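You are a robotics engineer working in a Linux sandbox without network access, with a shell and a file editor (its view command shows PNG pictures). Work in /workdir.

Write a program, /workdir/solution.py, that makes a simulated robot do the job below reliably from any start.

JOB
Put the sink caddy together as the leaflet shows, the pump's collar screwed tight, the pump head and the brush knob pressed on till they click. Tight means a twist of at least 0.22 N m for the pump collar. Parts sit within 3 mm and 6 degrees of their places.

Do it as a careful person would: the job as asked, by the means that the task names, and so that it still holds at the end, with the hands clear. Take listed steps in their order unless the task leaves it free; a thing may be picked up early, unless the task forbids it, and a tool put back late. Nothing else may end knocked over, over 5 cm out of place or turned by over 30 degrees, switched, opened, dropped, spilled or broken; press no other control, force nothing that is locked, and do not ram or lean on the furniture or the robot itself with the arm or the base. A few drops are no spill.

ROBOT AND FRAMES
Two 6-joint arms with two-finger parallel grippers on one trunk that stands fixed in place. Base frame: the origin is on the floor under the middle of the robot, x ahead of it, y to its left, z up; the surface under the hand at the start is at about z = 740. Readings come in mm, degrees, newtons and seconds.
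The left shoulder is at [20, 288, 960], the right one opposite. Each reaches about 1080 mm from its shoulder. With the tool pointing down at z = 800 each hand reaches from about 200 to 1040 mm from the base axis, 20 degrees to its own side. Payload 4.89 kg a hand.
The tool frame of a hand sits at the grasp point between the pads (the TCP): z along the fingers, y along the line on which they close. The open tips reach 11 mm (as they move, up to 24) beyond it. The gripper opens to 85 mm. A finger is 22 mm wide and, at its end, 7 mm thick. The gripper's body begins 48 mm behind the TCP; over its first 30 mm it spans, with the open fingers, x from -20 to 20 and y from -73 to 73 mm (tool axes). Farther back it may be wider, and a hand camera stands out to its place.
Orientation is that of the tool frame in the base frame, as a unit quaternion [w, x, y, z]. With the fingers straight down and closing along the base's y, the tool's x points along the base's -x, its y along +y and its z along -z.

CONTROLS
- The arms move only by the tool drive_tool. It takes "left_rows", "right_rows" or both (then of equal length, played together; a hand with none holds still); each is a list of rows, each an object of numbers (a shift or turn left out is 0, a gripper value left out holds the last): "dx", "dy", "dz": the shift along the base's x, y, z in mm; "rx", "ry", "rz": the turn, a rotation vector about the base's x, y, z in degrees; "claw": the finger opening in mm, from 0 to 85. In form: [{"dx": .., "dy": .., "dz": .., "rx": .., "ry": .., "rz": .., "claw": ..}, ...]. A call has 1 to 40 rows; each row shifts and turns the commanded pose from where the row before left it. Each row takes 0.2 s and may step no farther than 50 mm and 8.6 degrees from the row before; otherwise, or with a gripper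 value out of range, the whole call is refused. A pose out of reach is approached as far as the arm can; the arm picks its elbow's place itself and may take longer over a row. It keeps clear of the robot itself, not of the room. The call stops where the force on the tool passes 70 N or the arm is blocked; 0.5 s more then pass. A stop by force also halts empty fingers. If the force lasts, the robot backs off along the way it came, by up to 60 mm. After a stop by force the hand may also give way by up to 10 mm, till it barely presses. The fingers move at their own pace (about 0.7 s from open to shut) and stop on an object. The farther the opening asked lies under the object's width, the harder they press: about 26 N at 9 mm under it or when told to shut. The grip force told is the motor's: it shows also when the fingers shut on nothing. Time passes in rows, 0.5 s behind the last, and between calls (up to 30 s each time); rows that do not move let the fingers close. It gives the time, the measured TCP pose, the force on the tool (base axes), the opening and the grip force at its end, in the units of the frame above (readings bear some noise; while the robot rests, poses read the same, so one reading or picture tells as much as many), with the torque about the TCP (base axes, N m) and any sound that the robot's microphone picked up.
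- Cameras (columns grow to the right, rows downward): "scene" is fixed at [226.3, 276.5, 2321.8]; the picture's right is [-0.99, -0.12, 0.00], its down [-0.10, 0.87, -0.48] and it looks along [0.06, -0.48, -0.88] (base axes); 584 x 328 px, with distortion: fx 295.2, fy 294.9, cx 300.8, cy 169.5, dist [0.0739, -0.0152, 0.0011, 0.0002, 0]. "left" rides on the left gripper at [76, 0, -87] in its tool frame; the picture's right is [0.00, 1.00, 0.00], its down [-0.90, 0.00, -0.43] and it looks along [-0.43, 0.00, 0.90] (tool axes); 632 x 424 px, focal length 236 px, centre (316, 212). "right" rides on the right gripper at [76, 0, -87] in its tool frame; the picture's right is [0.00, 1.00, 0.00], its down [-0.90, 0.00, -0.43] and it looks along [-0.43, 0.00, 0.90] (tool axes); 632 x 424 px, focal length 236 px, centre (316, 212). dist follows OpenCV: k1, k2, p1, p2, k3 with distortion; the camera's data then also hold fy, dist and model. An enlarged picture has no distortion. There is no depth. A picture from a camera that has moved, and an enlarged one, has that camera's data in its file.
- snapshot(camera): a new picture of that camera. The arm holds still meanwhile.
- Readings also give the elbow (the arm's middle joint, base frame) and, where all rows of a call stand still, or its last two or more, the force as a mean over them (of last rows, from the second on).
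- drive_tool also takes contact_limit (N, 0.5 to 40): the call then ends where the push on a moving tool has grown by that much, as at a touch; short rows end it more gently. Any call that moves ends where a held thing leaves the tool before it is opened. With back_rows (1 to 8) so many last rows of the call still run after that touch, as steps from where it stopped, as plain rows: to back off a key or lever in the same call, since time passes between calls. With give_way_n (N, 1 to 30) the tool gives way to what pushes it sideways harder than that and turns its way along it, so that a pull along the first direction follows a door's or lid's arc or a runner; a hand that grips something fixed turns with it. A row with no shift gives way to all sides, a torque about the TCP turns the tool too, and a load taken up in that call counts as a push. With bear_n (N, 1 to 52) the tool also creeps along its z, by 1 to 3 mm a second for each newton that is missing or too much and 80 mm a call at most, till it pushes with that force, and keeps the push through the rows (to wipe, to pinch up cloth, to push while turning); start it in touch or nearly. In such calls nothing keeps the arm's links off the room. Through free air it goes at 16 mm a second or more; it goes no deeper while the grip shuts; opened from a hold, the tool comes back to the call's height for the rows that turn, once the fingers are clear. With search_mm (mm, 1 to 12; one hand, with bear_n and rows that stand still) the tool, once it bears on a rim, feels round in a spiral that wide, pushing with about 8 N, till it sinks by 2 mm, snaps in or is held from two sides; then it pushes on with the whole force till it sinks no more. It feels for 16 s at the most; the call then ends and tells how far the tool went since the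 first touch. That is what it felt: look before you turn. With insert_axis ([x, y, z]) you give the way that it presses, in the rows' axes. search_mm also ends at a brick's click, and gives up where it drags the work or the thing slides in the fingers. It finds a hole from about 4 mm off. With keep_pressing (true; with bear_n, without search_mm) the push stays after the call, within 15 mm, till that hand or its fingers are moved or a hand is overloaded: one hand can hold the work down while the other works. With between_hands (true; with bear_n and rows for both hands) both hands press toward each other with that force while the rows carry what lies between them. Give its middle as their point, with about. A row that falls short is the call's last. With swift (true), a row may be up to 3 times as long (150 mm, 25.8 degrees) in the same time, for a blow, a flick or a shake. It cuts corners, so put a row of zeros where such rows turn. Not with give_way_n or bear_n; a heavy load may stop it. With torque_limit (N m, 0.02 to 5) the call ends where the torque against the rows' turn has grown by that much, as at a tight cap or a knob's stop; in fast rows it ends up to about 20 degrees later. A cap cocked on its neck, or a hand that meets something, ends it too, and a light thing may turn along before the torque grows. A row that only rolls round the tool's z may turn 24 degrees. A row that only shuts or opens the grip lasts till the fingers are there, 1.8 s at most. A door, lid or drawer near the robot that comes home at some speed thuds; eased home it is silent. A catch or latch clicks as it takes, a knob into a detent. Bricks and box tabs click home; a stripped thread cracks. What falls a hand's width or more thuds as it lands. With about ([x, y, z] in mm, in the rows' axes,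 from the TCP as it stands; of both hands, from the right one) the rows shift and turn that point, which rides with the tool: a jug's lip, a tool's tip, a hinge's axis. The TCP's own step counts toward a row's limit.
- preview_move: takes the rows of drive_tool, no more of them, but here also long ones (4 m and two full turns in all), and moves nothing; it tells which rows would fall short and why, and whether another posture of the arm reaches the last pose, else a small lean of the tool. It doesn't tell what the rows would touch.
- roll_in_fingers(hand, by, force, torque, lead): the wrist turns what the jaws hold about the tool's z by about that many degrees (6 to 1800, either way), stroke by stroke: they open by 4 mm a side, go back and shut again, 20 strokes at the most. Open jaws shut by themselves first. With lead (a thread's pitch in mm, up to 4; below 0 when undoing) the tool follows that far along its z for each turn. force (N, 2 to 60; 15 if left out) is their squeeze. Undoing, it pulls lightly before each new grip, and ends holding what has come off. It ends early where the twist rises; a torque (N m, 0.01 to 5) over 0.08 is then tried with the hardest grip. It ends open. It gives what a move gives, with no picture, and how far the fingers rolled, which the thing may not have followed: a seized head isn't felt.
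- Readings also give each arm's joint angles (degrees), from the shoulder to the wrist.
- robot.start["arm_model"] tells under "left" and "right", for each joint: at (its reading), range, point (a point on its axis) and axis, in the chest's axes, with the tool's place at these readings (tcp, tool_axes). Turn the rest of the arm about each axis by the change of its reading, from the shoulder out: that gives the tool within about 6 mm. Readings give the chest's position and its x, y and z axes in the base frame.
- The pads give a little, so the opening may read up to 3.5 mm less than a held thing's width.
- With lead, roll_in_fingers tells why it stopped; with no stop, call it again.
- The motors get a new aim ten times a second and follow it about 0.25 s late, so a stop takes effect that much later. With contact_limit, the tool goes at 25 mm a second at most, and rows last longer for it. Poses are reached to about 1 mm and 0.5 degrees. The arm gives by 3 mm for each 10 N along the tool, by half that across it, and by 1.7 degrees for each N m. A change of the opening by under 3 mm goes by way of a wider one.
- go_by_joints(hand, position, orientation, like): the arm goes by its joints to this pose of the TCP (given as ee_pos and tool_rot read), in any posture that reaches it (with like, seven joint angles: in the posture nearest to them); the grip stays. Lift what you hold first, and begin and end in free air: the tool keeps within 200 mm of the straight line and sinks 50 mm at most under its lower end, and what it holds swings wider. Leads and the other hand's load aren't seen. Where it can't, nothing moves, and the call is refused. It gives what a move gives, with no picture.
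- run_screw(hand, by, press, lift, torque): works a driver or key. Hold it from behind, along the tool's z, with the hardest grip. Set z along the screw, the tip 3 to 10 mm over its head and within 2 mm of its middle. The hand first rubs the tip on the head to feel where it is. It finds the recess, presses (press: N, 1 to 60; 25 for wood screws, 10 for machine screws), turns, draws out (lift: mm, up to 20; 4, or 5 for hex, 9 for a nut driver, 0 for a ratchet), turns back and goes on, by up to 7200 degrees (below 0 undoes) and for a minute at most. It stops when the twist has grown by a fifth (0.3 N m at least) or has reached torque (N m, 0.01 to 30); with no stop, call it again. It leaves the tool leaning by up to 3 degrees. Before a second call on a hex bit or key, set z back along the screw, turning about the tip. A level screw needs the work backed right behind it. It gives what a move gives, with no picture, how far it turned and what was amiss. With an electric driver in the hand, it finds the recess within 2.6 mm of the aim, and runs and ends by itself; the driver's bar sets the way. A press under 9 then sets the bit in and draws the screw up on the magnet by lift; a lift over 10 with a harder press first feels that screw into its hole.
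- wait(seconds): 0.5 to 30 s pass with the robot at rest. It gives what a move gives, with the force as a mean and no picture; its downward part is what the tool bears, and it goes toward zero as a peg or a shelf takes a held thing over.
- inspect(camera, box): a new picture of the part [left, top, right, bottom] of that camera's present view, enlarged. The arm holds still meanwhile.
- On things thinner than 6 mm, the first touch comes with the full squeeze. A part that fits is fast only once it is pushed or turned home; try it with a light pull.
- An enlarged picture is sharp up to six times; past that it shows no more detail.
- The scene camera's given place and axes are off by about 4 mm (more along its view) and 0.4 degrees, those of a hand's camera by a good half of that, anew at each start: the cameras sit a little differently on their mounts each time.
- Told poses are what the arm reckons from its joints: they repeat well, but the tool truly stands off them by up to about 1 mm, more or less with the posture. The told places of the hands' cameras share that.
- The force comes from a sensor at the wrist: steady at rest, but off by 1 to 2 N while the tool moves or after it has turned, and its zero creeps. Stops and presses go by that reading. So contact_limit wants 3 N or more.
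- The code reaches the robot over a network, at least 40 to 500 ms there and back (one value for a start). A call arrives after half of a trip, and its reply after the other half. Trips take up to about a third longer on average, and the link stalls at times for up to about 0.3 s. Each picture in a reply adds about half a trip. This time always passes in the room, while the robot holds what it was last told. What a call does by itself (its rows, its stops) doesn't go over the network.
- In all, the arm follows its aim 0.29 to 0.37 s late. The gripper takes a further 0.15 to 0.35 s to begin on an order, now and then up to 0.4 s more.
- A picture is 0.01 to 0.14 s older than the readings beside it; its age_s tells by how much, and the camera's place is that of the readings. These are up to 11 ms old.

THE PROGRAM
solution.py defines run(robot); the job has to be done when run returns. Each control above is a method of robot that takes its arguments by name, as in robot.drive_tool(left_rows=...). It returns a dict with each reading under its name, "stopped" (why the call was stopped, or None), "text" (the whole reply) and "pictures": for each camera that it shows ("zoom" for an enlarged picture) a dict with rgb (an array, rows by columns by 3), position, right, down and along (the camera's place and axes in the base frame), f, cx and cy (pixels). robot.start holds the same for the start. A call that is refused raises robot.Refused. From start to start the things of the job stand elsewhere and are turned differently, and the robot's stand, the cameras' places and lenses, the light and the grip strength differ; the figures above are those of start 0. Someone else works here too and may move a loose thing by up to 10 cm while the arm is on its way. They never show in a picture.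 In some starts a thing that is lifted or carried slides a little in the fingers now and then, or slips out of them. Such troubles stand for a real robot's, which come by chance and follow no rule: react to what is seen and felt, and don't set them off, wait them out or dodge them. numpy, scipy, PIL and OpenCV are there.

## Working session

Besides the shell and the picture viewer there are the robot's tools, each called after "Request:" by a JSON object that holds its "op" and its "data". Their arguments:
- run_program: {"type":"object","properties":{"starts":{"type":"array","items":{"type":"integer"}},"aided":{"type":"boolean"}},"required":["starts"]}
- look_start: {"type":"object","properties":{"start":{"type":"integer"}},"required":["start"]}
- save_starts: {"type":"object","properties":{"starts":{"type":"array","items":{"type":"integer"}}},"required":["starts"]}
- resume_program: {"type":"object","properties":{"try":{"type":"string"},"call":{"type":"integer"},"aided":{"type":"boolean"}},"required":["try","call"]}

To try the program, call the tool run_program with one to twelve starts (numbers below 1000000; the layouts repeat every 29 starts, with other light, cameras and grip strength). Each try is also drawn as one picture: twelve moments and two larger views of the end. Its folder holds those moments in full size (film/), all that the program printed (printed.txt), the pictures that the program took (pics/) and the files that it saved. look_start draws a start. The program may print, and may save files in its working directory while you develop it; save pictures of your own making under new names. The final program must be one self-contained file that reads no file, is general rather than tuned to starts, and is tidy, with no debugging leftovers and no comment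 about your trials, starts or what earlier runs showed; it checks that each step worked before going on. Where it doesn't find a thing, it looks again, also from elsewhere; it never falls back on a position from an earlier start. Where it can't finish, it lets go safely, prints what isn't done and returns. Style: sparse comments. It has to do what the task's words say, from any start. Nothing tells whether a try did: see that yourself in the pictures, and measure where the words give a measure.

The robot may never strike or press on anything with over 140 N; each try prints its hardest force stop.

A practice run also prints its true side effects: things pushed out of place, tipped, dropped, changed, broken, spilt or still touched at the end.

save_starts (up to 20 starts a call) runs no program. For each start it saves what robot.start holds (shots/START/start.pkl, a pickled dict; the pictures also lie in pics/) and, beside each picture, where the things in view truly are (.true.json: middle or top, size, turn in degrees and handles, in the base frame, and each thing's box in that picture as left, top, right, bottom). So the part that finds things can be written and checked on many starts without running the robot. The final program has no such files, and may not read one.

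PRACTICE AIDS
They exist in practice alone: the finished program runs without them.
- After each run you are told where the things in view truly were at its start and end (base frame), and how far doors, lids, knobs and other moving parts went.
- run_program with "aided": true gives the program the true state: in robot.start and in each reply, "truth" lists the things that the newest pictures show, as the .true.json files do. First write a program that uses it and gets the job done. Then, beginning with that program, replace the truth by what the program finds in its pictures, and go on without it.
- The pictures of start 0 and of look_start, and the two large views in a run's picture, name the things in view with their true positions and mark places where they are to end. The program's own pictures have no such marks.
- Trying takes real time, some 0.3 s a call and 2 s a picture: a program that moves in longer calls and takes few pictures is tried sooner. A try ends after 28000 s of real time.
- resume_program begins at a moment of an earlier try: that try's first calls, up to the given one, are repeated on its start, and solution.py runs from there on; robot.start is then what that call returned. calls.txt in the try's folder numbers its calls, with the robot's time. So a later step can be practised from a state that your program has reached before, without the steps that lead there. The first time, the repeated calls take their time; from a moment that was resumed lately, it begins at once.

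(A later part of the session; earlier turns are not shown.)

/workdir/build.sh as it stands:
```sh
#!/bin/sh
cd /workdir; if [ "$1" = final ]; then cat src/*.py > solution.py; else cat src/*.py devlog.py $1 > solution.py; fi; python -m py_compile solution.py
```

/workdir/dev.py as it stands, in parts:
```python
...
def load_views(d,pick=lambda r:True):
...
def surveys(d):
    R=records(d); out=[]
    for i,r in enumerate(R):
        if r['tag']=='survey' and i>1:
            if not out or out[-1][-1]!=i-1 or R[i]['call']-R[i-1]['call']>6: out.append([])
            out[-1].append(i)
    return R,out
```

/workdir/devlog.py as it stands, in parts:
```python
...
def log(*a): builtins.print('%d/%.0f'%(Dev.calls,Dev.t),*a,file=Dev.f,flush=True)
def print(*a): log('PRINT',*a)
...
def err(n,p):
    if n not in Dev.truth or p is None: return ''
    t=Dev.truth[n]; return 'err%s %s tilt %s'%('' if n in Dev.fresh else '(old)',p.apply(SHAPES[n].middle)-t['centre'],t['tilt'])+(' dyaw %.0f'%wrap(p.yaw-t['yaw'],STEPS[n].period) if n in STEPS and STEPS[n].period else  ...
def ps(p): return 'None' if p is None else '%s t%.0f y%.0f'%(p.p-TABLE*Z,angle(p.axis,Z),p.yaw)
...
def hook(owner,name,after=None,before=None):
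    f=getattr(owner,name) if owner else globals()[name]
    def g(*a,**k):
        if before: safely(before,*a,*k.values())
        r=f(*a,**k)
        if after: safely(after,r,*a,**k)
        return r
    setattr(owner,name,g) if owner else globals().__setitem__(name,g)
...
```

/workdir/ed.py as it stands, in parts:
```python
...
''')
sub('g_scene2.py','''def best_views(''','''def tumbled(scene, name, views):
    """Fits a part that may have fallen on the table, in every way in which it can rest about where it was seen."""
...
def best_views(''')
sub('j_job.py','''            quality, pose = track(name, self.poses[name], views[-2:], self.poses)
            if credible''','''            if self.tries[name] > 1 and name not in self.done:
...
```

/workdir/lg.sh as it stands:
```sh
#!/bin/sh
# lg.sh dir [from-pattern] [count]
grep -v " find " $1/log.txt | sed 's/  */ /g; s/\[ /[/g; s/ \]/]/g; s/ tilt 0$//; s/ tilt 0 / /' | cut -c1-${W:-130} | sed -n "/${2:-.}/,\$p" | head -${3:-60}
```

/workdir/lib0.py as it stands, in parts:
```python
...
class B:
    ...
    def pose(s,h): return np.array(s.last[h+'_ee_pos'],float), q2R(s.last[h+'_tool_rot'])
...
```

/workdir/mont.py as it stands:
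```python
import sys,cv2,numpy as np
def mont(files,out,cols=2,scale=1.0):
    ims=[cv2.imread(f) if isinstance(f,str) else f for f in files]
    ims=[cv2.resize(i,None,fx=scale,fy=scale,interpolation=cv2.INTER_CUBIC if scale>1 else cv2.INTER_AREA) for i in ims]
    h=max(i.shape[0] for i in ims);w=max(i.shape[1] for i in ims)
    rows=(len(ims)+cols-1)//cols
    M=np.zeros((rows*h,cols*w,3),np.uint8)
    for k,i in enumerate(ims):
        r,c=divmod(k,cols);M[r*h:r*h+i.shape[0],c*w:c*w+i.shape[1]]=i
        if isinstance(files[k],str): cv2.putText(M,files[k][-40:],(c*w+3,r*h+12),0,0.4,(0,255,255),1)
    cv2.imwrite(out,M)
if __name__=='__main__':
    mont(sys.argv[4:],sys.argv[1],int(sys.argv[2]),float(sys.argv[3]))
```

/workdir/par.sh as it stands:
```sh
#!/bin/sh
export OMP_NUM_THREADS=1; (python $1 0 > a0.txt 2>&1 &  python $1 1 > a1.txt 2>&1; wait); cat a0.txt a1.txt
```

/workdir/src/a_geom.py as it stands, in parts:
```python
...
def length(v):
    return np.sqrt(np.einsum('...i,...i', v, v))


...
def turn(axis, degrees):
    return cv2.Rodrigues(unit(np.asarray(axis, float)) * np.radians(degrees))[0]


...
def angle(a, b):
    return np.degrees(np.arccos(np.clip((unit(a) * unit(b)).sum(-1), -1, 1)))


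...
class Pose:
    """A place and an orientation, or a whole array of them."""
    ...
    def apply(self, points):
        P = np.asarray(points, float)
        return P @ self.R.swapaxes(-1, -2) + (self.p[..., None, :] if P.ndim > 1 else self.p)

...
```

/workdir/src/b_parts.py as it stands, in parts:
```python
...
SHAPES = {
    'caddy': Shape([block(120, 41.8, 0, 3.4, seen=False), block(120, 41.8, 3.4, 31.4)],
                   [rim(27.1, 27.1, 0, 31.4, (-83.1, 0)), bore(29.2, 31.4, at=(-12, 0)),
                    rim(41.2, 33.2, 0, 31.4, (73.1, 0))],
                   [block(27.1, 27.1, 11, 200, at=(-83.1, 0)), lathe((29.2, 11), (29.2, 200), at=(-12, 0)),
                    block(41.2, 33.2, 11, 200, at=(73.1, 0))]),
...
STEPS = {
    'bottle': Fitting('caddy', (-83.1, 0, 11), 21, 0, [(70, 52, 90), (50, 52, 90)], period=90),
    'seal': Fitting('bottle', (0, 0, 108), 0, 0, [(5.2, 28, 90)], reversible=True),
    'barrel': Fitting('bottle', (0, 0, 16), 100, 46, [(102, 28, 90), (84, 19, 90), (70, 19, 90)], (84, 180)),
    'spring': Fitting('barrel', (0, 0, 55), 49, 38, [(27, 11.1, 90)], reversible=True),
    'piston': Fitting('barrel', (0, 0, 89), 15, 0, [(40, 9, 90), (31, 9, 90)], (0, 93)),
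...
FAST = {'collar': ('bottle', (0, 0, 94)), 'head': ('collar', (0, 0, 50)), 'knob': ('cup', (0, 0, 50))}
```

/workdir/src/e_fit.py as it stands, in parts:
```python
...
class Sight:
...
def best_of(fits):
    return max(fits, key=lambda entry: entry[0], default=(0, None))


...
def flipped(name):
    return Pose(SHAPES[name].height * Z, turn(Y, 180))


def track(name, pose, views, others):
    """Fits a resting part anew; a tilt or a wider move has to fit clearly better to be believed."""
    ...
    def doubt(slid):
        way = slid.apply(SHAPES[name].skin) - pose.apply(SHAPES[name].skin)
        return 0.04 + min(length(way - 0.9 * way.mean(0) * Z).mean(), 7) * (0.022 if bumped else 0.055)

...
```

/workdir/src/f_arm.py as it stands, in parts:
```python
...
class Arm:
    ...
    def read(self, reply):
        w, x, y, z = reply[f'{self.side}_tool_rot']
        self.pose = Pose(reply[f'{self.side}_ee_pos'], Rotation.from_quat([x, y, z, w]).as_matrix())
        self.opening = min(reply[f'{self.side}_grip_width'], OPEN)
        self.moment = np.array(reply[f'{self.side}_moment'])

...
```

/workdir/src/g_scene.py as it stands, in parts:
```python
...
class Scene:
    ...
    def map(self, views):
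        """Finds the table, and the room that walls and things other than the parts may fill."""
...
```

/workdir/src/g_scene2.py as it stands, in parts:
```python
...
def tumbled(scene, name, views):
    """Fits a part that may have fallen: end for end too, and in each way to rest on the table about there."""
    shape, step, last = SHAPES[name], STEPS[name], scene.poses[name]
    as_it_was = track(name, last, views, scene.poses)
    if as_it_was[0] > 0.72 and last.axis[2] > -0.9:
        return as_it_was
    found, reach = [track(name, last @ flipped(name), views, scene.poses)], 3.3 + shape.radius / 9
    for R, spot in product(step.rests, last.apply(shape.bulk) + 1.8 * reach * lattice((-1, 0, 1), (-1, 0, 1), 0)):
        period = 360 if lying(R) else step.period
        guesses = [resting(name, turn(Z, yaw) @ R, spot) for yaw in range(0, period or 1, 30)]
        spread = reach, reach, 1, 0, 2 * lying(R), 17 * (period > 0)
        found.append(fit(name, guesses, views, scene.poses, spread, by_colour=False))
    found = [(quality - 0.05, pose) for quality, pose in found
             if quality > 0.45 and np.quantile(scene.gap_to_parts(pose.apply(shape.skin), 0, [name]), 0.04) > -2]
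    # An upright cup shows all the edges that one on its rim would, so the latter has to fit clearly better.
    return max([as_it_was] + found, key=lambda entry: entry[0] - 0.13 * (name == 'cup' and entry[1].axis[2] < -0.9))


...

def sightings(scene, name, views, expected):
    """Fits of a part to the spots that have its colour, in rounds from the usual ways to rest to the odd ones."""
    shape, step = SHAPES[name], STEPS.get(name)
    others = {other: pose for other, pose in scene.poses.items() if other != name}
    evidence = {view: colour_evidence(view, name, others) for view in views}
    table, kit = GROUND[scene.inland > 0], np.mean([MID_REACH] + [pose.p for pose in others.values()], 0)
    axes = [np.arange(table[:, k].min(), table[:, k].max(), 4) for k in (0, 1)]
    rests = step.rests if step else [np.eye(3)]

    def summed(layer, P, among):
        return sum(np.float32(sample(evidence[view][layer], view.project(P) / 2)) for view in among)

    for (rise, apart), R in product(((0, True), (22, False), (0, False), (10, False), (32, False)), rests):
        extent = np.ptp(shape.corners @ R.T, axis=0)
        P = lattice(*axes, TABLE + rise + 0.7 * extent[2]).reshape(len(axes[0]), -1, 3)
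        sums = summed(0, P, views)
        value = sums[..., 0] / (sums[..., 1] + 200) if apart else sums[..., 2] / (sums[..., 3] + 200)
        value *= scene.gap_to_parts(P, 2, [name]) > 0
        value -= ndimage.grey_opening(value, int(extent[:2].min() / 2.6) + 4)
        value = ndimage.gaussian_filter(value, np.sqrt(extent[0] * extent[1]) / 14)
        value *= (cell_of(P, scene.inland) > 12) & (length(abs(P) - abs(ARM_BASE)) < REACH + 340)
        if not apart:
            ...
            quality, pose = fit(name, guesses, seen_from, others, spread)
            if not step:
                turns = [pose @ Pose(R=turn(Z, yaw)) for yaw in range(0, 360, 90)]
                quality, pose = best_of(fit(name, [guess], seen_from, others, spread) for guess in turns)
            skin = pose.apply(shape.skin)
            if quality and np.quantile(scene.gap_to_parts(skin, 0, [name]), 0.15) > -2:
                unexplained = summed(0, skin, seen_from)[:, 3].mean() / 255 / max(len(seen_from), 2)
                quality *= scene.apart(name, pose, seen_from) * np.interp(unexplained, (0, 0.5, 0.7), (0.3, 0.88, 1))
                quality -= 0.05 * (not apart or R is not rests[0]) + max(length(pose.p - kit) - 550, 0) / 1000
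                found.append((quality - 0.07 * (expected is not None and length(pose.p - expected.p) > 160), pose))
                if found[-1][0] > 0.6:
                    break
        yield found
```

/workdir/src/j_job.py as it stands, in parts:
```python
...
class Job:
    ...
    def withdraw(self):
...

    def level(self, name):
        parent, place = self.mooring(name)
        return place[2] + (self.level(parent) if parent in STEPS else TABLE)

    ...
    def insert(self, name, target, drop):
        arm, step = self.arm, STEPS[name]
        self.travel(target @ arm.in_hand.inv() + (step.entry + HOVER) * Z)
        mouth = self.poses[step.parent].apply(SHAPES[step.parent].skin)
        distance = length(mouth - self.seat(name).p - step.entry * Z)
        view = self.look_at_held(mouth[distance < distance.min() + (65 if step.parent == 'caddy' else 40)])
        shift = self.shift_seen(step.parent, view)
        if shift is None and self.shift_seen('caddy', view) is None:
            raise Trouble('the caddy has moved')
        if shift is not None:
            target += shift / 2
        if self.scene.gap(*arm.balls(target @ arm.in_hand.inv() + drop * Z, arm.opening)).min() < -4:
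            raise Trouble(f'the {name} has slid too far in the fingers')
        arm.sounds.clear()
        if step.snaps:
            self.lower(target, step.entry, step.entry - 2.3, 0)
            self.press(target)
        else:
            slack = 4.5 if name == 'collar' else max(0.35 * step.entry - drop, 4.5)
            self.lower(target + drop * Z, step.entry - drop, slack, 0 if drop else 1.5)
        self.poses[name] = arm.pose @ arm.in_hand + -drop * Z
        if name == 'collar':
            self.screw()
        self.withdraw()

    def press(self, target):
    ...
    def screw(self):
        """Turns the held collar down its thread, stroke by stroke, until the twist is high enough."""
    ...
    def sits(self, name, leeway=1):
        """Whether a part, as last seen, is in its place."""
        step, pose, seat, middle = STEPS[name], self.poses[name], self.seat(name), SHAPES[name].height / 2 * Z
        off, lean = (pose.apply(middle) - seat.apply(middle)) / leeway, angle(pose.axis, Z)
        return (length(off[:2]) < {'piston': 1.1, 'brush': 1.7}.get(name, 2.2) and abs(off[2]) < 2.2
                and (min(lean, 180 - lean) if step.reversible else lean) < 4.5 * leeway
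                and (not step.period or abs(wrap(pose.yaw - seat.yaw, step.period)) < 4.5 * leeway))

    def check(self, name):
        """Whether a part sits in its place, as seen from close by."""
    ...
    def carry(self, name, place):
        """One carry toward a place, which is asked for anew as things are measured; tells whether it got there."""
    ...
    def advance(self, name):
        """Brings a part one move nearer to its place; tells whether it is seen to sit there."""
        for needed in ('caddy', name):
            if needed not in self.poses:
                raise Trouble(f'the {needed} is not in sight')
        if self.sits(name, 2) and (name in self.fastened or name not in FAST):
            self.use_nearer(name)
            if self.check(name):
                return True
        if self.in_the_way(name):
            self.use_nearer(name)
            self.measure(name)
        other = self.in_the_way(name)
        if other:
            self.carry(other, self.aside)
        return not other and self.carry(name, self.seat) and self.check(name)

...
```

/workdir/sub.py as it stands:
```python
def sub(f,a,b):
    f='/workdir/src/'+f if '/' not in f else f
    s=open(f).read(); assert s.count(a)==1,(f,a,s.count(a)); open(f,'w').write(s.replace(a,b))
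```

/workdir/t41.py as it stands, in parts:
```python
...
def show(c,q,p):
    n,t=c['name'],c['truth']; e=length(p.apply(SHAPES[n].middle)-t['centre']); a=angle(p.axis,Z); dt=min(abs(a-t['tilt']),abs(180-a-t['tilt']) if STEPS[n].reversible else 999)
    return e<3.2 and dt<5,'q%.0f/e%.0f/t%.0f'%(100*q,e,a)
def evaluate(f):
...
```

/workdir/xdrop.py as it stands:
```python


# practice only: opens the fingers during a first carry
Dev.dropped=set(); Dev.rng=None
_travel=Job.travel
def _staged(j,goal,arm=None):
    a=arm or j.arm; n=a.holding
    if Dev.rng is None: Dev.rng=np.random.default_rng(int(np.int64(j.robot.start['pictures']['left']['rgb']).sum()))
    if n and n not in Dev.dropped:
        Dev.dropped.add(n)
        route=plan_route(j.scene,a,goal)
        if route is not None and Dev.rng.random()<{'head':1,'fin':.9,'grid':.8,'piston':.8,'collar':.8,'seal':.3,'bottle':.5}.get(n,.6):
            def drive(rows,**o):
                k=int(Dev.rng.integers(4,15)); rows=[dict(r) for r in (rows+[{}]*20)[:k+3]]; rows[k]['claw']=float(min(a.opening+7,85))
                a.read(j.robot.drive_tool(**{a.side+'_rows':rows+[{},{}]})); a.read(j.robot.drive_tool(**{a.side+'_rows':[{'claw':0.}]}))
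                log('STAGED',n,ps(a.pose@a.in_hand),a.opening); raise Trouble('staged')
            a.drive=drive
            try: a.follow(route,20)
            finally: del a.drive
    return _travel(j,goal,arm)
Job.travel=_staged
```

```bash
cd /workdir && python - <<'E'
from sub import sub
sub('g_scene2.py','''    found, reach = [track(name, last @ flipped(name), views, scene.poses)], 3.3 + shape.radius / 9
''','''    found = [track(name, last @ flipped(name), views, scene.poses)] if name in ('collar', 'cup') else []
    reach = 3.3 + shape.radius / 9
''')
sub('g_scene2.py','"""Fits a part that may have fallen: end for end too, and in each way to rest on the table about there."""','"""Fits a part that may have fallen, in each way in which it can rest about where it was seen."""')
E
cat devlog.py; ./lg.sh runs/040_start293 "collar" 60 | cut -c1-200
```

```text
import pickle, time, resource, builtins
cv2.setNumThreads(1)
NAMES={'sink caddy':'caddy','parts rack':'rack','soap bottle':'bottle','neck seal':'seal','pump barrel':'barrel','pump spring':'spring','pump piston':'piston','pump collar':'collar','pump head':'head','brush cup':'cup','brush head':'brush','brush knob':'knob','drain grid':'grid','sponge fin':'fin'}
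class Dev:
    truth={}; n=0; f=open('log.txt','w'); vf=open('views.pkl','wb'); ff=open('fits.pkl','wb'); t=0; calls=0; t0=time.time(); fresh=(); tag='survey'
def log(*a): builtins.print('%d/%.0f'%(Dev.calls,Dev.t),*a,file=Dev.f,flush=True)
def print(*a): log('PRINT',*a)
np.set_printoptions(precision=1,suppress=True,linewidth=200)
def true_pose(n):
    t=Dev.truth[n]; R=turn(Z,t['yaw'])@turn(Y,t['tilt'])
    return Pose(np.array(t['centre'])-R@SHAPES[n].middle,R)
def err(n,p):
    if n not in Dev.truth or p is None: return ''
    t=Dev.truth[n]; return 'err%s %s tilt %s'%('' if n in Dev.fresh else '(old)',p.apply(SHAPES[n].middle)-t['centre'],t['tilt'])+(' dyaw %.0f'%wrap(p.yaw-t['yaw'],STEPS[n].period) if n in STEPS and STEPS[n].period else '')
def ps(p): return 'None' if p is None else '%s t%.0f y%.0f'%(p.p-TABLE*Z,angle(p.axis,Z),p.yaw)
class Spy:
    def __init__(s,robot): s.r=robot; s.start=robot.start; s.Refused=robot.Refused; s.take(robot.start)
    def take(s,r):
        Dev.t=r.get('time_s',Dev.t)
        if r.get('pictures'):
            new={NAMES[t['name']]:t for t in r.get('truth') or [] if t['name'] in NAMES}
            Dev.truth={**Dev.truth,**new}; Dev.fresh=tuple(new)
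        return r
    def __getattr__(s,k):
        def call(**a):
            Dev.calls+=1
            r=s.take(getattr(s.r,k)(**a))
            if r.get('heard') or (r.get('stopped') and 'asked' not in r['stopped']): log('  !',r.get('heard'),str(r.get('stopped'))[:90])
            return r
        return call
def pp(p): return (np.array(p.p),np.array(p.R))
def safely(f,*a,**k):
    try: f(*a,**k)
    except Exception as e: log('HOOK',repr(e))
def hook(owner,name,after=None,before=None):
    f=getattr(owner,name) if owner else globals()[name]
    def g(*a,**k):
        if before: safely(before,*a,*k.values())
        r=f(*a,**k)
        if after: safely(after,r,*a,**k)
        return r
    setattr(owner,name,g) if owner else globals().__setitem__(name,g)
def _v(v,arm,pic):
    v.id=Dev.n; Dev.n+=1
    pickle.dump(dict(png=cv2.imencode('.png',np.ascontiguousarray(pic['rgb']))[1],f=v.f,cx=pic['cx'],cy=pic['cy'],tool=pp(v.tool),camera=pp(v.camera),opening=v.opening,side=arm.side,truth=Dev.truth,fresh=Dev.fresh,call=Dev.calls,held={arm.holding:pp(v.tool@arm.in_hand)} if arm.holding else {},tag=Dev.tag,poses={n:pp(p) for n,p in Dev.job.poses.items()}),Dev.vf); Dev.vf.flush()
def rec(kind,n,views,q,p): pickle.dump((kind,n,[v.id for v in views],q,pp(p)),Dev.ff); Dev.ff.flush(); return 'v%s q%.2f'%(','.join(str(v.id) for v in views),q)
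hook(Arm,'view',_v)
hook(Arm,'read',lambda r,a,reply:setattr(a,'force',np.array(reply[a.side+'_ft_force'])))
hook(Job,'__init__',lambda r,j,*a:setattr(Dev,'job',j))
hook(Job,'survey',lambda r,j,*a:log('survey',len(r),[round(float(a.calibration),2) for a in j.arms]),lambda j,*a:setattr(Dev,'tag','survey'))
hook(Job,'look',None,lambda j,n,*a:setattr(Dev,'tag',n))
hook(Job,'look_at_held',None,lambda j,*a:setattr(Dev,'tag','held '+j.arm.holding))
hook(Job,'find',lambda p,j,n,*v:log(' find',n,ps(p),err(n,p)))
hook(Job,'advance',None,lambda j,n:log('==',n))
def _pick(j,n,s,g): Dev.tag='pre '+n; log(' pick',n,j.arm.side,'tilt %.0f w%.0f open%.0f cost %.1f'%(angle(s.tool[g].axis,-Z),s.width[g],s.opening[g],s.cost[g]))
hook(Job,'take',None,_pick)
hook(Arm,'grip',lambda r,a,n,w:n!='collar' and abs(a.opening-w)>1 and log(' grip',a.opening))
hook(None,'track',lambda r,n,p,vs,o:log(' track',n,rec('track',n,vs,*r),ps(r[1]),err(n,r[1])))
hook(None,'track_held',lambda r,n,p,v,*a:log(' held',n,rec('held',n,[v],*r),'d',(r[1].p-p.p)@v.tool.R,'r',rotvec(r[1].R@p.R.T)@v.tool.R,err(n,r[1])))
hook(None,'refine',lambda r,*a:setattr(Dev,'last',r))
_ss=Job.shift_seen
def _shift(j,n,v):
    try: return _ss(j,n,v)
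    finally: log(' seen',n,rec('seen',n,[v],*Dev.last),Dev.last[1].p-j.poses[n].p)
Job.shift_seen=_shift
def _feel(r,a,pose,force,*x):
    if r or a.holding: log('  feel',force,r,'left',a.pose.p-pose.p,'F',a.force,'foot %.1f'%((a.pose@a.in_hand).p[2]-TABLE) if a.holding else '')
hook(Arm,'feel',_feel)
def _fo(r,a,poses,*x,**k):
    if 'torque_limit' in k and (r or Dev.verbose): log('  turn',len(poses),r,'F',a.force,'M %.2f'%a.moment[2],'z %.1f'%a.pose.p[2])
Dev.verbose=False
hook(Arm,'follow',_fo)
_t=Job.tighten
def _tighten(j,*a):
    M=[]; rd=j.arm.read
    j.arm.read=lambda r:(rd(r),M.append(round(100*j.arm.moment[2])))
    try: r=_t(j,*a)
    finally: del j.arm.read
    log('  tighten',r,*M); return r
Job.tighten=_tighten
hook(Job,'check',lambda r,j,n:log(' check',n,'OK' if r else 'BAD',j.poses[n].p-j.seat(n).p if n in j.poses else None))
hook(None,'coil_shows',lambda r,b,v:log(' coil %.2f v%d'%(r,v.id)))
_run=run
def run(robot):
    robot=Spy(robot)
    try: _run(robot)
    except BaseException:
        import traceback; log('CRASH',traceback.format_exc()[-900:]); raise
    finally: log('END real %.0f cpu %.0f MB %.0f views %d'%(time.time()-Dev.t0,time.process_time(),resource.getrusage(0).ru_maxrss/1024,Dev.n))
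552/1293 == collar
556/1303 track barrel v232,233 q0.80 [734.6 -51.7 27.8] t0 y-30 err [0.6 0.3 0.8]
560/1313 track collar v234,235 q0.75 [672. 199.3 1.2] t0 y0 err [0. 0.3 1.7]
560/1313 pick collar left w36 open58 cost 0.0
563/1320 seen collar v236 q0.68 [-0.2 -0.4 -0.]
568/1331 held collar v237 q0.69 d [-0.4 -0. 0.] r [0. 0. 0.] err [0.2 0.3 0.9]
569/1334 ! None stopped in row 11 (left hand): the held thing left the tool; the commanded pose is now the
570/1336 STAGED collar [697.6 93.7 85.7] t0 y-27 0.0
570/1336 PRINT collar: staged
611/1401 survey 24 [0.95, 0.97]
611/1401 track collar v240,253,259 q0.09 [731.5 -58.9 113.4] t0 y-86 err [16.5 -188.9 108.9] tilt 90
611/1401 == collar
617/1450 track barrel v262,263 q0.89 [734.3 -51.7 27.7] t0 y-30 err [0.3 0.3 0.7]
621/1457 track collar v264,265 q0.64 [700.7 129.7 19.1] t90 y177 err [0.2 0.3 -0.] tilt 90
621/1457 pick collar left tilt 30 w36 open58 cost 0.8
624/1463 seen collar v266 q0.65 [0.2 0.1 -0.]
630/1475 held collar v267 q0.75 d [-0.3 0.2 -0.2] r [-0. 0. 0.] err [0.7 0.4 0.6] tilt 90
632/1481 held collar v268 q0.66 d [-0.4 0. -0.1] r [-0. -0. 0.] err [1. -0.2 1.5] tilt 3
632/1481 seen barrel v268 q0.90 [0.6 -0.3 0.]
634/1492 feel 4 True left [0.5 -0.3 2.5] F [0.7 0.1 -0.1] foot 115.0
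635/1496 turn 11 True F [-4.6 -1.7 1.1] M 0.21 z 875.7
660/1536 tighten False 71 68 69 63 64 63 60 55 59 57 56 52 44 48 44 45 30 38 31 28 31 27 29
665/1545 turn 21 True F [-4.6 -1.2 -0.5] M 0.30 z 875.7
682/1569 tighten False 31 29 30 30 32 34 44 44 52 49 47 48 51 55 64 60 59
686/1578 turn 11 True F [-3. -0.1 1.] M 0.26 z 874.1
711/1618 tighten False 77 71 73 66 68 62 64 64 56 56 51 44 46 49 45 43 37 33 35 31 25 26 26
715/1626 turn 21 True F [-5.1 -2.5 0.8] M 0.42 z 873.8
738/1658 tighten False 36 37 34 34 38 50 49 48 50 53 46 53 56 59 58 59 68 68 68 68 71 66 64
749/1684 turn 24 True F [-4.3 -2.2 0.2] M 0.35 z 872.0
770/1714 tighten False 35 33 37 36 38 46 45 46 49 57 52 54 54 59 60 61 65 62 72 67 71
774/1724 turn 11 True F [-3.6 -1.7 0.6] M 0.27 z 871.4
799/1764 tighten False 75 73 73 70 66 70 65 57 52 58 54 54 50 48 48 42 40 37 36 30 31 30 32
803/1771 turn 21 True F [-3.9 -1.3 0.5] M 0.22 z 871.3
825/1802 tighten False 19 20 21 20 20 22 32 29 32 35 37 32 39 44 45 41 48 47 49 53 48 45
837/1836 turn 35 True F [-1.7 -0.5 0.2] M 0.10 z 868.6
861/1870 tighten False 12 14 10 11 14 10 16 18 18 20 29 23 31 25 27 27 28 35 47 46 40 40 35 38
866/1877 turn 35 True F [-0.5 -0.6 0.9] M 0.07 z 869.5
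890/1912 tighten False -5 -3 -1 3 12 6 10 11 14 15 17 22 19 23 24 24 25 20 25 27 25 33 25 24
894/1922 turn 35 True F [-1. 0.1 -0.7] M 0.13 z 868.5
918/1956 tighten False 12 11 12 10 16 16 21 22 28 19 18 17 25 26 26 21 20 20 20 27 23 25 19 21
929/1995 turn 35 True F [-1.7 -0.5 -0.5] M 0.08 z 867.7
950/2024 tighten False 7 8 12 14 15 17 11 15 21 19 19 23 29 32 33 34 41 41 47 40 38
955/2031 turn 35 True F [-0.1 -0.3 -0.2] M 0.01 z 867.5
965/2045 tighten True 0 2 4 6 16 21 22 36 2 3
973/2061 track collar v269,270 q0.61 [735.8 -52.5 105.9] t0 y0 err [0.8 0.5 1.4]
973/2061 check collar OK [0.2 0. 0.9]
973/2061 == head
977/2068 track piston v271,272 q0.89 [735.7 -52.9 116.9] t0 y-30 err [0.7 0.1 0.9]
981/2078 track head v273,274 q0.77 [771.4 272.8 0.6] t0 y0 err [0.4 0.3 0.6] dyaw 0
981/2078 pick head left w26 open48 cost 0.5
984/2087 seen head v275 q0.73 [-0.1 0.2 -0.]
989/2098 held head v276 q0.67 d [-0.2 -0.1 0.] r [-0. -0. -0.1] err [-0. 0.5 0.1] dyaw -1
991/2104 STAGED head [752.7 104.4 101.9] t0 y-44 0.0
991/2104 PRINT head: staged
1032/2172 survey 24 [0.95, 0.97]
1032/2172 track head v293,281 q0.01 [740.4 -53.7 157.] t0 y-83 err [-17. -176.4 157.] dyaw -49
1032/2172 == head
1036/2189 track piston v301,302 q0.84 [735.5 -54.1 115.4] t0 y-30 err [0.5 -1.1 -0.6]
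1040/2197 track head v303,304 q0.85 [751.4 131. 0.] t0 y-34 err [-0.2 -1.2 0.] dyaw -0
1040/2197 pick head right w26 open48 cost 0.3
```

```bash
cd /workdir && python - <<'E'
from sub import sub
sub('j_job.py','''        if name == 'collar':
            self.screw()
        self.withdraw()
''','''        if name == 'collar' and angle(arm.pose.axis, -Z) < 25:
            self.screw()
        self.withdraw()
''')
sub('j_job.py','''        if self.sits(name, 2) and (name in self.fastened or name not in FAST):
''','''        if self.sits(name, 2) and self.is_fast(name):
''')
sub('j_job.py','''self.carry(name, self.seat) and self.check(name)''','''self.carry(name, self.seat) and self.check(name) and self.is_fast(name)''')
sub('j_job.py','''    def level(self, name):''','''    def is_fast(self, name):
        return name in self.fastened or name not in FAST

    def level(self, name):''')
E
cat t37.py t24.py; grep -h "pick collar" runs/03[89]*/log.txt | awk '{print $6,$7}' | sort | uniq -c; cat > t45.py <<'E'
from dev import *
for d in sorted(glob.glob('runs/03[3-9]*')+glob.glob('runs/04*')):
    if not os.path.exists(d+'/views.pkl'): continue
    R,S=surveys(d); seen=set()
    for k,s in enumerate(S):
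        T=R[s[-1]]['truth']
        for n in STEPS:
            if n not in T: continue
            t=T[n]; tl=[angle(r[:,2],Z) for r in STEPS[n].rests]+[0]+[180]*STEPS[n].reversible
            if min(abs(t['tilt']-a) for a in tl)>9 and (n,t['tilt']//4) not in seen and t['centre'][2]>700:
                seen.add((n,t['tilt']//4)); print(d[5:],k,n,t['tilt'],t['centre'][2]-740)
E
OMP_NUM_THREADS=1 python t45.py
```

```text
exec(open('dev.py').read())
s,n,*k=sys.argv[1].split(':'); d=glob.glob('runs/'+s.replace('_','_start'))[0]; R,S=surveys(d); ids=S[int(k[0]) if k else 0]
V=[v for v in load_views(d,lambda r:r['id'] in ids) if v.f<600]; T=R[ids[-1]]['truth']
sc=Scene(); sc.poses={m:Pose(*p) for m,p in R[ids[-1]+1]['poses'].items() if m!=n}; sc.map(V)
_fit=fit
def fit(name,g,views,o,sp,fr=None):
    q,p=_fit(name,g,views,o,sp,fr); c=np.array(T[n]['centre'])
    print('spot',g[0].apply(SHAPES[n].middle)-c,'fit %.2f'%q,p.apply(SHAPES[n].middle)-c,'apart %.2f'%sc.apart(n,p,views),[v.id for v in views]); return q,p
g=sightings(sc,n,V,None)
print([round(q,2) for q,p in next(g)])
L=g.gi_frame.f_locals; c=np.array(T[n]['centre']); i,j=[int(round((c[k]-L['axes'][k][0])/4)) for k in (0,1)]
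s=L['sums']; raw=s[...,0]/(s[...,1]+200)
ims=[]
for m in (raw,L['value'],L['clutter']):
    m=m[i-20:i+21,j-20:j+21]; im=cv2.resize(cv2.applyColorMap(np.uint8(np.clip(m/m.max()*255,0,255)),cv2.COLORMAP_VIRIDIS),None,fx=7,fy=7,interpolation=0); cv2.circle(im,(143,143),4,(0,0,255)); cv2.putText(im,'%.2f'%m.max(),(5,20),0,.7,(255,255,255)); ims.append(im)
cv2.imwrite('o.png',np.hstack(ims))
# whole take_stock on the first survey of each run
exec(open('dev.py').read())
REF=pickle.load(open('ref.pkl','rb'))
if os.environ.get('X'): exec(open(os.environ['X']).read())
D=DATA+sorted(glob.glob('runs/02[78]*')+glob.glob('runs/03[2-9]*'))
if len(sys.argv)>2: D=[d for d in sorted(glob.glob('runs/0*')) if any(d.endswith(a) or d.startswith('runs/'+a) for a in sys.argv[2:])]
for d in D[int(sys.argv[1])::2] if sys.argv[1]!='a' else D:
    R,S=surveys(d); ids=S[0][:28] if d not in DATA else sum(S,[])
    V=[v for v in load_views(d,lambda r:r['id'] in ids) if v.f<600]; T=R[ids[-1]]['truth']; del R
    P={k:Pose(*v) for k,v in REF[d].items()} if d in REF else {k:tp(t,k) for k,t in T.items()}
    j=Job.__new__(Job); j.scene=Scene(); j.poses=j.scene.poses; j.done=[]; j.mirages=[]; j.tries=Counter(); j.survey=lambda:V; j.fastened=set()
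    Q={}; _b=best_of
    def find(n,v,e):
        global best_of
        def b(f): r=_b(f); Q[n]=r[0]; return r
        best_of=b
        try: return Job.find(j,n,v,e)
        finally: best_of=_b
    j.find=find; t=time.time(); j.take_stock(); out='%s %2.0fs'%(d[-3:],time.time()-t)
    for n in FINDING_ORDER:
        if n not in P: continue
        e=length(j.poses[n].apply(SHAPES[n].middle)-P[n].apply(SHAPES[n].middle)) if n in j.poses else -1
        if not 0<=e<3 or Q[n]<.56: out+=' %s q%.2f e%.0f'%(n,Q[n],e)
    print(out,flush=True)
      9 0 w36
      1 15 w36
035_start226 0 barrel 113 33.0
039_start284 0 barrel 113 33.0
040_start290 1 bottle 64 58.0
040_start301 2 barrel 33 45.0
040_start301 2 fin 10 59.0
040_start318 1 barrel 98 21.0
```

```bash
cd /workdir && python - <<'E'
from sub import sub
sub('g_scene2.py','''    for (rise, apart), R in product(((0, True), (22, False), (0, False), (10, False), (32, False)), rests):
        extent''','''    for rise, apart, R, doubt in ways_to_rest(step):
        if doubt > 0.1 and best > 0.5:
            return
        extent''')
sub('g_scene2.py','''    rests = step.rests if step else [np.eye(3)]
''','''    best = 0
''')
sub('g_scene2.py','''quality -= 0.05 * (not apart or R is not rests[0]) + max''','''quality -= doubt + max''')
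sub('g_scene2.py','''        yield found
''','''        best = max(best, best_of(found)[0])
        yield found
''')
sub('g_scene2.py','''def sightings(scene, name, views, expected):
    """Fits of a part to the spots that have its colour, in rounds from the usual ways to rest to the odd ones."""
''','''def ways_to_rest(step):
    """From the usual to the odd: height over the table, whether apart from other things, turn, and doubt."""
    rests = step.rests if step else [np.eye(3)]
    for (rise, apart), R in product(((0, True), (22, False), (0, False), (10, False), (32, False)), rests):
        yield rise, apart, R, 0.05 * (not apart or R is not rests[0])
    if step:
        sides = [np.eye(3), turn(Z, 90), turn(X, 90), turn(X, -90)][:4 if step.period == 180 else 1]
        for rise, lean, side in product((0, 12, 24), (55, 22, 125, 158), sides):
            yield rise, False, turn(Y, lean) @ side, 0.11


def sightings(scene, name, views, expected):
    """Fits of a part to the spots that have its colour, in one round for each way to rest."""
''')
E
cat > t46.py <<'E'
from dev import *
L=os.environ.get('L','035_226:barrel:0 039_284:barrel:0 040_290:bottle:1 040_301:barrel:2 040_318:barrel:1 040_301:barrel:3').split()
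for a in L[int(sys.argv[1])::2]:
    s,n,k=a.split(':'); d=glob.glob('runs/'+s.replace('_','_start'))[0]; R,S=surveys(d); ids=S[int(k)]
    V=[v for v in load_views(d,lambda r:r['id'] in ids) if v.f<600]; T=R[ids[-1]]['truth']
    sc=Scene(); sc.poses={m:Pose(*p) for m,p in R[min(ids[-1]+1,len(R)-1)]['poses'].items() if m!=n}; sc.map(V); t=time.time(); out=[]
    for f in sightings(sc,n,V,None):
        q,p=best_of(f)
        if q>.35: out.append('q%.0f/e%.0f/t%.0f'%(100*q,length(p.apply(SHAPES[n].middle)-T[n]['centre']),angle(p.axis,Z)))
        else: out.append('-')
    print(a,T[n]['tilt'],'%.0fs'%(time.time()-t),*out,flush=True)
E
./par.sh t46.py
```

```text
035_226:barrel:0 113 12s q41/e188/t85 - q78/e1/t114 - q77/e1/t114 - q77/e1/t114 - q56/e3/t111 -
040_290:bottle:1 64 10s - - - q74/e0/t64 - q46/e22/t108 - q64/e19/t115 - q74/e1/t64
040_318:barrel:1 98 14s q51/e12/t86 - q50/e10/t90 - q70/e4/t99 - q68/e5/t97 - q45/e15/t82 -
039_284:barrel:0 113 9s q37/e186/t83 - q80/e1/t114 - q79/e1/t114 - q79/e1/t114 - q80/e1/t114 -
040_301:barrel:2 33 23s q38/e182/t84 - q46/e291/t74 - - - - - q45/e286/t90 - q40/e287/t77 q57/e2/t33
040_301:barrel:3 33 30s q37/e182/t84 - - - - - - - q39/e309/t77 - q35/e285/t69 q45/e7/t28 - - q58/e1/t33
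```

```bash
cd /workdir && python - <<'E'
s=open('devlog.py').read()
s=s.replace("hook(None,'track_held'","hook(None,'tumbled',lambda r,s,n,vs:log(' tumbled',n,'q%.2f'%r[0],ps(r[1]),err(n,r[1])))\nhook(None,'track_held'",1)
open('devlog.py','w').write(s)
E
cat mock.py | head -90; cat st.sh
```

```text
# fuzzes the job's logic against a kinematic robot with true perception and random troubles
exec(open('dev.py').read())
import traceback
RUNS=sorted(glob.glob('runs/028_*')+glob.glob('runs/03[23]_*'))
real_map=Scene.map
class W: pass
def mid(n,p): return p.apply(SHAPES[n].middle)
def noisy(p): return p+W.rng.normal(0,.25,3)
def near(n,p,d): return n in W.T and length(mid(n,p)-mid(n,W.T[n]))<d and W.rng.random()>.02*W.k
def same(n,p):
    t=W.T[n]
    if n not in STEPS: return noisy(t)
    A=alike(n,t); return noisy(A[int(np.einsum('nij,ij->n',A.R,p.R).argmax())])
def covered(n): return n in('spring','seal','barrel') and W.seated(n) and (n=='spring' or W.seated('collar',12))
def track(n,p,v,o): return (.8,same(n,p)) if near(n,p,14) and not covered(n) else (.05,p)
def refine(n,p,f,v,o,s): return (.8,Pose(same(n,p).p,p.R)) if near(n,p,4) and not covered(n) else (.05,p)
def track_held(n,p,v,o,b=False): return .8,Pose(p.p+mid(n,W.T[n])-mid(n,p),p.R)
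def sightings(sc,n,v,e):
    if W.rng.random()<.03*W.k: yield [(.6,resting(n,np.eye(3),W.spot()))]
    elif not covered(n) and W.T[n].apply(SHAPES[n].corners)[:,2].min()<TABLE+40 and W.rng.random()>.03*W.k: yield [(.8,noisy(W.T[n]))]
def coil_shows(b,v): return 1*W.seated('spring')
def best_views(v,*a): return v[:2]
Scene.apart=lambda *a:1
def _map(s,v): s.inland,s.field=W.scene.inland,W.scene.field
Scene.map=_map
Arm.calibrate=lambda s:setattr(s,'calibration',1)
def _init(s,p,tool,m,o,t=None):
    s.f,s.centre,s.size,s.tool,s.camera,s.opening,s.held,s.table_tint=FOCAL,PICTURE/2,PICTURE,tool,tool@m,o,{},None
real_init=View.__init__
def sights(views,n,p,o,c): return [v for v in views if in_sight(v,p.apply(thinned(SHAPES[n].skin,20)),n,o).mean()>.15]
def seat_of(n):
    st=STEPS[n]; p=W.T[st.parent]; return p.apply(st.seat)-(n=='collar')*min(W.screwed/120,9)*Z
W.seated=staticmethod(lambda n,d=4:length(mid(n,W.T[n])-SHAPES[n].middle[2]*Z-seat_of(n))<d+14*(n=='head') and (STEPS[n].parent=='caddy' or W.seated(STEPS[n].parent)))
class Fake:
    class Refused(Exception): pass
    def __init__(s):
        s.pose={'left':Pose((545,133,1049),DOWN),'right':Pose((605,-280,1008),DOWN)}; s.open={'left':85.,'right':85.}; s.held=None; s.calls=0; s.M=0; s.worst=(0,); s.start=s.reply()
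    def pic(s,k):
        R=(s.pose[k]@CAMERA).R; return dict(rgb=np.full((2,2,3),128),right=R[:,0],down=R[:,1],along=R[:,2])
    def reply(s,**k):
        r=dict(stopped=None,pictures={a:s.pic(a) for a in s.pose})
        for a,p in s.pose.items():
            x,y,z,w=Rotation.from_matrix(np.array(p.R)).as_quat(); r.update({a+'_tool_rot':[w,x,y,z],a+'_ee_pos':list(p.p),a+'_grip_width':s.open[a],a+'_ft_force':[0,0,0],a+'_moment':[0,0,s.M if s.held else 0]})
        return {**r,**k}
    def inspect(s,camera,box):
        s.calls+=1; assert np.isfinite(box).all() and 0<=box[0]<box[2]<=632.001 and 0<=box[1]<box[3]<=424.001,box
        if W.rng.random()<.004*W.k and s.calls>40:
            n=W.rng.choice([n for n in ['caddy',*STEPS] if (n=='caddy' or not W.seated(n,12)) and (not s.held or s.held[0]!=n)]); W.note.append('move '+n)
            G=[n]+[m for m in STEPS if n=='caddy' and W.seated(m,12)]
            if not(s.held and s.held[0] in G):
                for _ in range(200):
                    d=turn(Z,W.rng.uniform(0,360))@X*W.rng.uniform(30,100)-(W.T[n].apply(SHAPES[n].corners)[:,2].min()-TABLE)*Z
                    if W.scene.gap_to_parts((W.T[n]+d).apply(SHAPES[n].skin),0,G).min()>4 and cell_of(W.T[n].p+d,W.scene.inland)>40 and cell_of(W.T[n].p+d,W.scene.field)>30 and all(s.free(W.T[m]+d,m) for m in G): W.T.update({m:W.T[m]+d for m in G}); break
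        return s.reply(pictures={'zoom':s.pic(camera)})
    def free(s,p,n): return all((SHAPES[n].distance(p.local(c))-r).min()>5 for a in W.job.arms for c,r in [a.balls(s.pose[a.side],85)])
    def fall(s,n,wild):
        p=W.T[n]; st=STEPS[n]; s.held=None
        foot=p.p if p.axis[2]>0 or not st.reversible else p.apply(SHAPES[n].height*Z)
        if not wild and length((foot-seat_of(n))[:2])<3.5 and abs(p.axis[2])>.98:
            W.T[n]=p+(seat_of(n)-foot)*(1 if W.rng.random()>.05*W.k or n in FAST or n=='spring' else np.array([0,0,1]))+(n in('seal','brush'))*(W.rng.random()<.1*W.k)*3*X; return
        if not wild and p.apply(SHAPES[n].corners)[:,2].min()<TABLE+28: W.T[n]=p+max(TABLE-p.apply(SHAPES[n].corners)[:,2].min(),0)*Z; return
        for k in range(999):
            W.T[n]=resting(n,turn(Z,W.rng.uniform(0,360))@st.rests[W.rng.integers(len(st.rests))],p.p+W.rng.normal(0,20+k,3))
            if W.scene.gap_to_parts(W.T[n].apply(SHAPES[n].skin),0,[n]).min()>0 and cell_of(W.T[n].p,W.scene.inland)>30 and cell_of(W.T[n].p,W.scene.field)>30 and s.free(W.T[n],n): break
        W.note.append('fell %s %d'%(n,angle(W.T[n].axis,Z)))
    def drive_tool(s,left_rows=None,right_rows=None,contact_limit=None,torque_limit=None):
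        s.calls+=1; assert s.calls<6000; a='left' if left_rows else 'right'; rows=left_rows or right_rows; assert 0<len(rows)<=40; json.dumps([rows,contact_limit,torque_limit]); heard=None
        for row in rows:
            d,r=(np.array([row.get(k+c,0) for c in 'xyz'],float) for k in 'dr'); assert length(d)<=50 and length(r)<=8.6,row
            s.pose[a]=Pose(s.pose[a].p+d,Rotation.from_rotvec(r,degrees=True).as_matrix()@s.pose[a].R); arm=W.job.arms[a=='right']
            if length(d)+length(r):
                g=W.scene.gap(*arm.balls(s.pose[a],s.open[a]),[s.held[0]] if s.held else []).min()
                if g<s.worst[0]: s.worst=(round(g,1),[f.name for f in traceback.extract_stack()[3:] if f.name not in('drive','follow','drive_tool','assemble','work')],s.calls)
            if 'claw' in row:
                assert 0<=row['claw']<=85
                if row['claw']==0:
                    c=s.pose[a].apply((0,0,15)); n=min(STEPS,key=lambda n:SHAPES[n].distance(W.T[n].local(c))-20*(n==W.want[0])); s.open[a]=0
                    if n==W.want[0] and min(x.distance(W.T[n].local(c)) for x in SHAPES[n].solids)<16 and W.rng.random()>.02*W.k: s.held=n,s.pose[a].inv()@W.T[n]; s.open[a]=float(W.want[1])
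                else:
                    s.open[a]=row['claw']
                    if s.held: s.fall(s.held[0],False)
            if s.held:
                n=s.held[0]; W.T[n]=s.pose[a]@s.held[1]; on=W.seated(n,12)
                if n=='collar' and on:
                    W.screwed-=r[2]; s.M=.04+max(W.screwed-1060,0)*.015
                    if torque_limit and (s.M>torque_limit+.04 or W.rng.random()<.002*W.k): return s.reply(stopped='as asked')
                if STEPS[n].snaps and on and contact_limit and d[2]<0:
                    h=W.T[n].p[2]-seat_of(n)[2]
                    if contact_limit<5 and h<7: return s.reply(stopped='as asked')
                    if h<.5:
#!/bin/sh
for d in runs/$1*; do echo "--- ${d##*start} $(grep END $d/log.txt | cut -c1-50)"; python - $d <<'P'
import sys,re
L=open(sys.argv[1]+'/log.txt').read().split('\n'); out=[]; cur=None
for l in L:
    l=re.sub(' +',' ',l); w=l.split()
    if len(w)<2: continue
    if w[1]=='STAGED': cur=w[2]; out.append('\n %s %s h%s:'%(w[0].split('/')[0],cur,re.search(r'([-\d.]+) ?\]',l)[1].split('.')[0]))
    elif w[1]=='find' and w[2]==cur: out.append('find(%s)'%(' '.join(re.findall(r'tilt (\d+)',l)+(['WRONG'] if 'err' in l and max(abs(float(x)) for x in re.search(r'err\S* \[(.*?)\]',l)[1].split())>12 else [])) or 'None'))
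    elif w[1]=='pick' and cur and w[2]==cur: out.append(w[6]+'t'+w[5])
    elif w[1]=='PRINT' and 'staged' not in l: out.append('<'+' '.join(w[2:]).replace('the ','').replace(str(cur)+': ','').replace(str(cur)+' ','')[:34]+'>')
    elif w[1]=='check' and w[2]==cur: out.append(w[3]); cur=None if w[3]=='OK' else cur
print(*out)
P
done | grep -v '^$'
```

```bash
cd /workdir && sed -i "s/^def refine(n,p,f,v,o,s)/def tumbled(s,n,v): return track(n,s.poses[n],v,s.poses)\n&/" mock.py && time N=4 K=1.5 SEEDS="40 45" timeout 560 ./par.sh mock.py | cut -c1-260; ./build.sh xdrop.py
```

```text
40 174 881 118s 20  ([('head', array([ 762., -106.,  762.]), 180, array([ 636., -129.,  895.]))], ['move grid', 'head: the head is not where it was', 'blocked', 'not done: head, cup, brush, knob, grid, fin'])
42 176 1168 126s 21 (np.float64(-15.5), ['recover', 'leave', 'withdraw', 'move'], 404) 
44 178 672 60s 5  
41 175 663 56s 6  
43 177 1021 126s 14  
real	5m6.146s
user	7m58.376s
sys	0m5.085s
```

```bash
cd /workdir && sed -n 92,140p mock.py
```

```text
                        if n not in W.snapped: W.snapped.add(n); heard='snap'
                        return s.reply(stopped='as asked',heard=heard)
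                if not on and length(d)>5 and W.rng.random()<.002*W.k: s.fall(n,True); s.open[a]=0; return s.reply(stopped='the held thing left the tool')
                if not on and length(d)>5 and W.rng.random()<.003*W.k: s.held=n,s.pose[a].inv()@(W.T[n]+-W.rng.uniform(2,8)*Z)
            if contact_limit and length(d) and W.rng.random()<.004*W.k: return s.reply(stopped='as asked')
            if W.rng.random()<.0001*W.k: return s.reply(stopped='blocked')
        return s.reply()
_grip=Arm.grip
def grip(s,n,w): W.want=n,w; return _grip(s,n,w)
Arm.grip=grip
_ji=Job.__init__
def ji(s,r): _ji(s,r); W.job=s
Job.__init__=ji
say=print
def print(*a): W.note.append(' '.join(map(str,a)))
lo,hi=map(int,os.environ.get('SEEDS','0 8').split())
for seed in range(lo+int(sys.argv[1]),hi,2):
    d=RUNS[seed%len(RUNS)]; R,S=surveys(d); W.rng=np.random.default_rng(seed); W.k=float(os.environ.get('K',1)); W.note=[]; W.screwed=0; W.snapped=set()
    W.T={n:Pose(*p) for n,p in R[S[0][-1]+1]['poses'].items()}; tr=R[S[0][-1]]['truth']; del R
    W.T={n:p if length(mid(n,p)-tr[n]['centre'])<9 else tp(tr[n],n) for n,p in W.T.items()}
    W.T={n:p+(TABLE-low)*(low<TABLE+3)*Z for n,p in W.T.items() for low in [p.apply(SHAPES[n].corners)[:,2].min()]}
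    View.__init__=real_init; W.scene=Scene(); W.scene.poses=W.T; real_map(W.scene,[v for v in load_views(d,lambda r:r['id'] in S[0][:28]) if v.f<600]); View.__init__=_init
    W.spot=staticmethod(lambda:np.array([W.rng.uniform(650,900),W.rng.uniform(-300,300),TABLE]))
    r=Fake(); t=time.time()
    try: run(r)
    except Exception: W.note.append('CRASH '+traceback.format_exc()[-700:])
    bad=[n for n in STEPS if not W.seated(n)]; ok=W.note[-1]=='done' and not bad
    if not ok: pickle.dump(({n:(p.p,p.R) for n,p in W.job.poses.items()},W.scene.inland,W.scene.field,W.job.done),open('fail%d.pkl'%seed,'wb'))
    W.note=[x for i,x in enumerate(W.note) if x not in W.note[max(i-1,0):i]]
    say(seed,d[-3:],r.calls,'%.0fs'%(time.time()-t),len(W.note),r.worst if r.worst[0]<-4 else '','' if ok else ([(n,W.T[n].p.round(),round(angle(W.T[n].axis,Z)),seat_of(n).round()) for n in bad[:1]],W.note[-int(os.environ.get('N',7)):]),flush=True)
```

```bash
cd /workdir && N=22 K=1.5 SEEDS="40 41" OMP_NUM_THREADS=1 timeout 560 python mock.py 0 | cut -c1-1200
```

```text
40 174 881 120s 20  ([('head', array([ 762., -106.,  762.]), 180, array([ 636., -129.,  895.]))], ['bottle: the hand met something on its way to the bottle', 'spring: the spring is not in sight', 'fell piston 0', 'piston: the piston slipped', 'collar: the collar has moved', 'head: blocked', 'head: the hand met something on its way to the head', 'head: the head has moved', 'fell head 180', 'head: the head slipped', 'move knob', 'head: no way to grasp the head', 'head: blocked', 'head: no way to grasp the head', 'head: the head is not where it was', 'move caddy', 'move grid', 'head: the head is not where it was', 'blocked', 'not done: head, cup, brush, knob, grid, fin'])
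```

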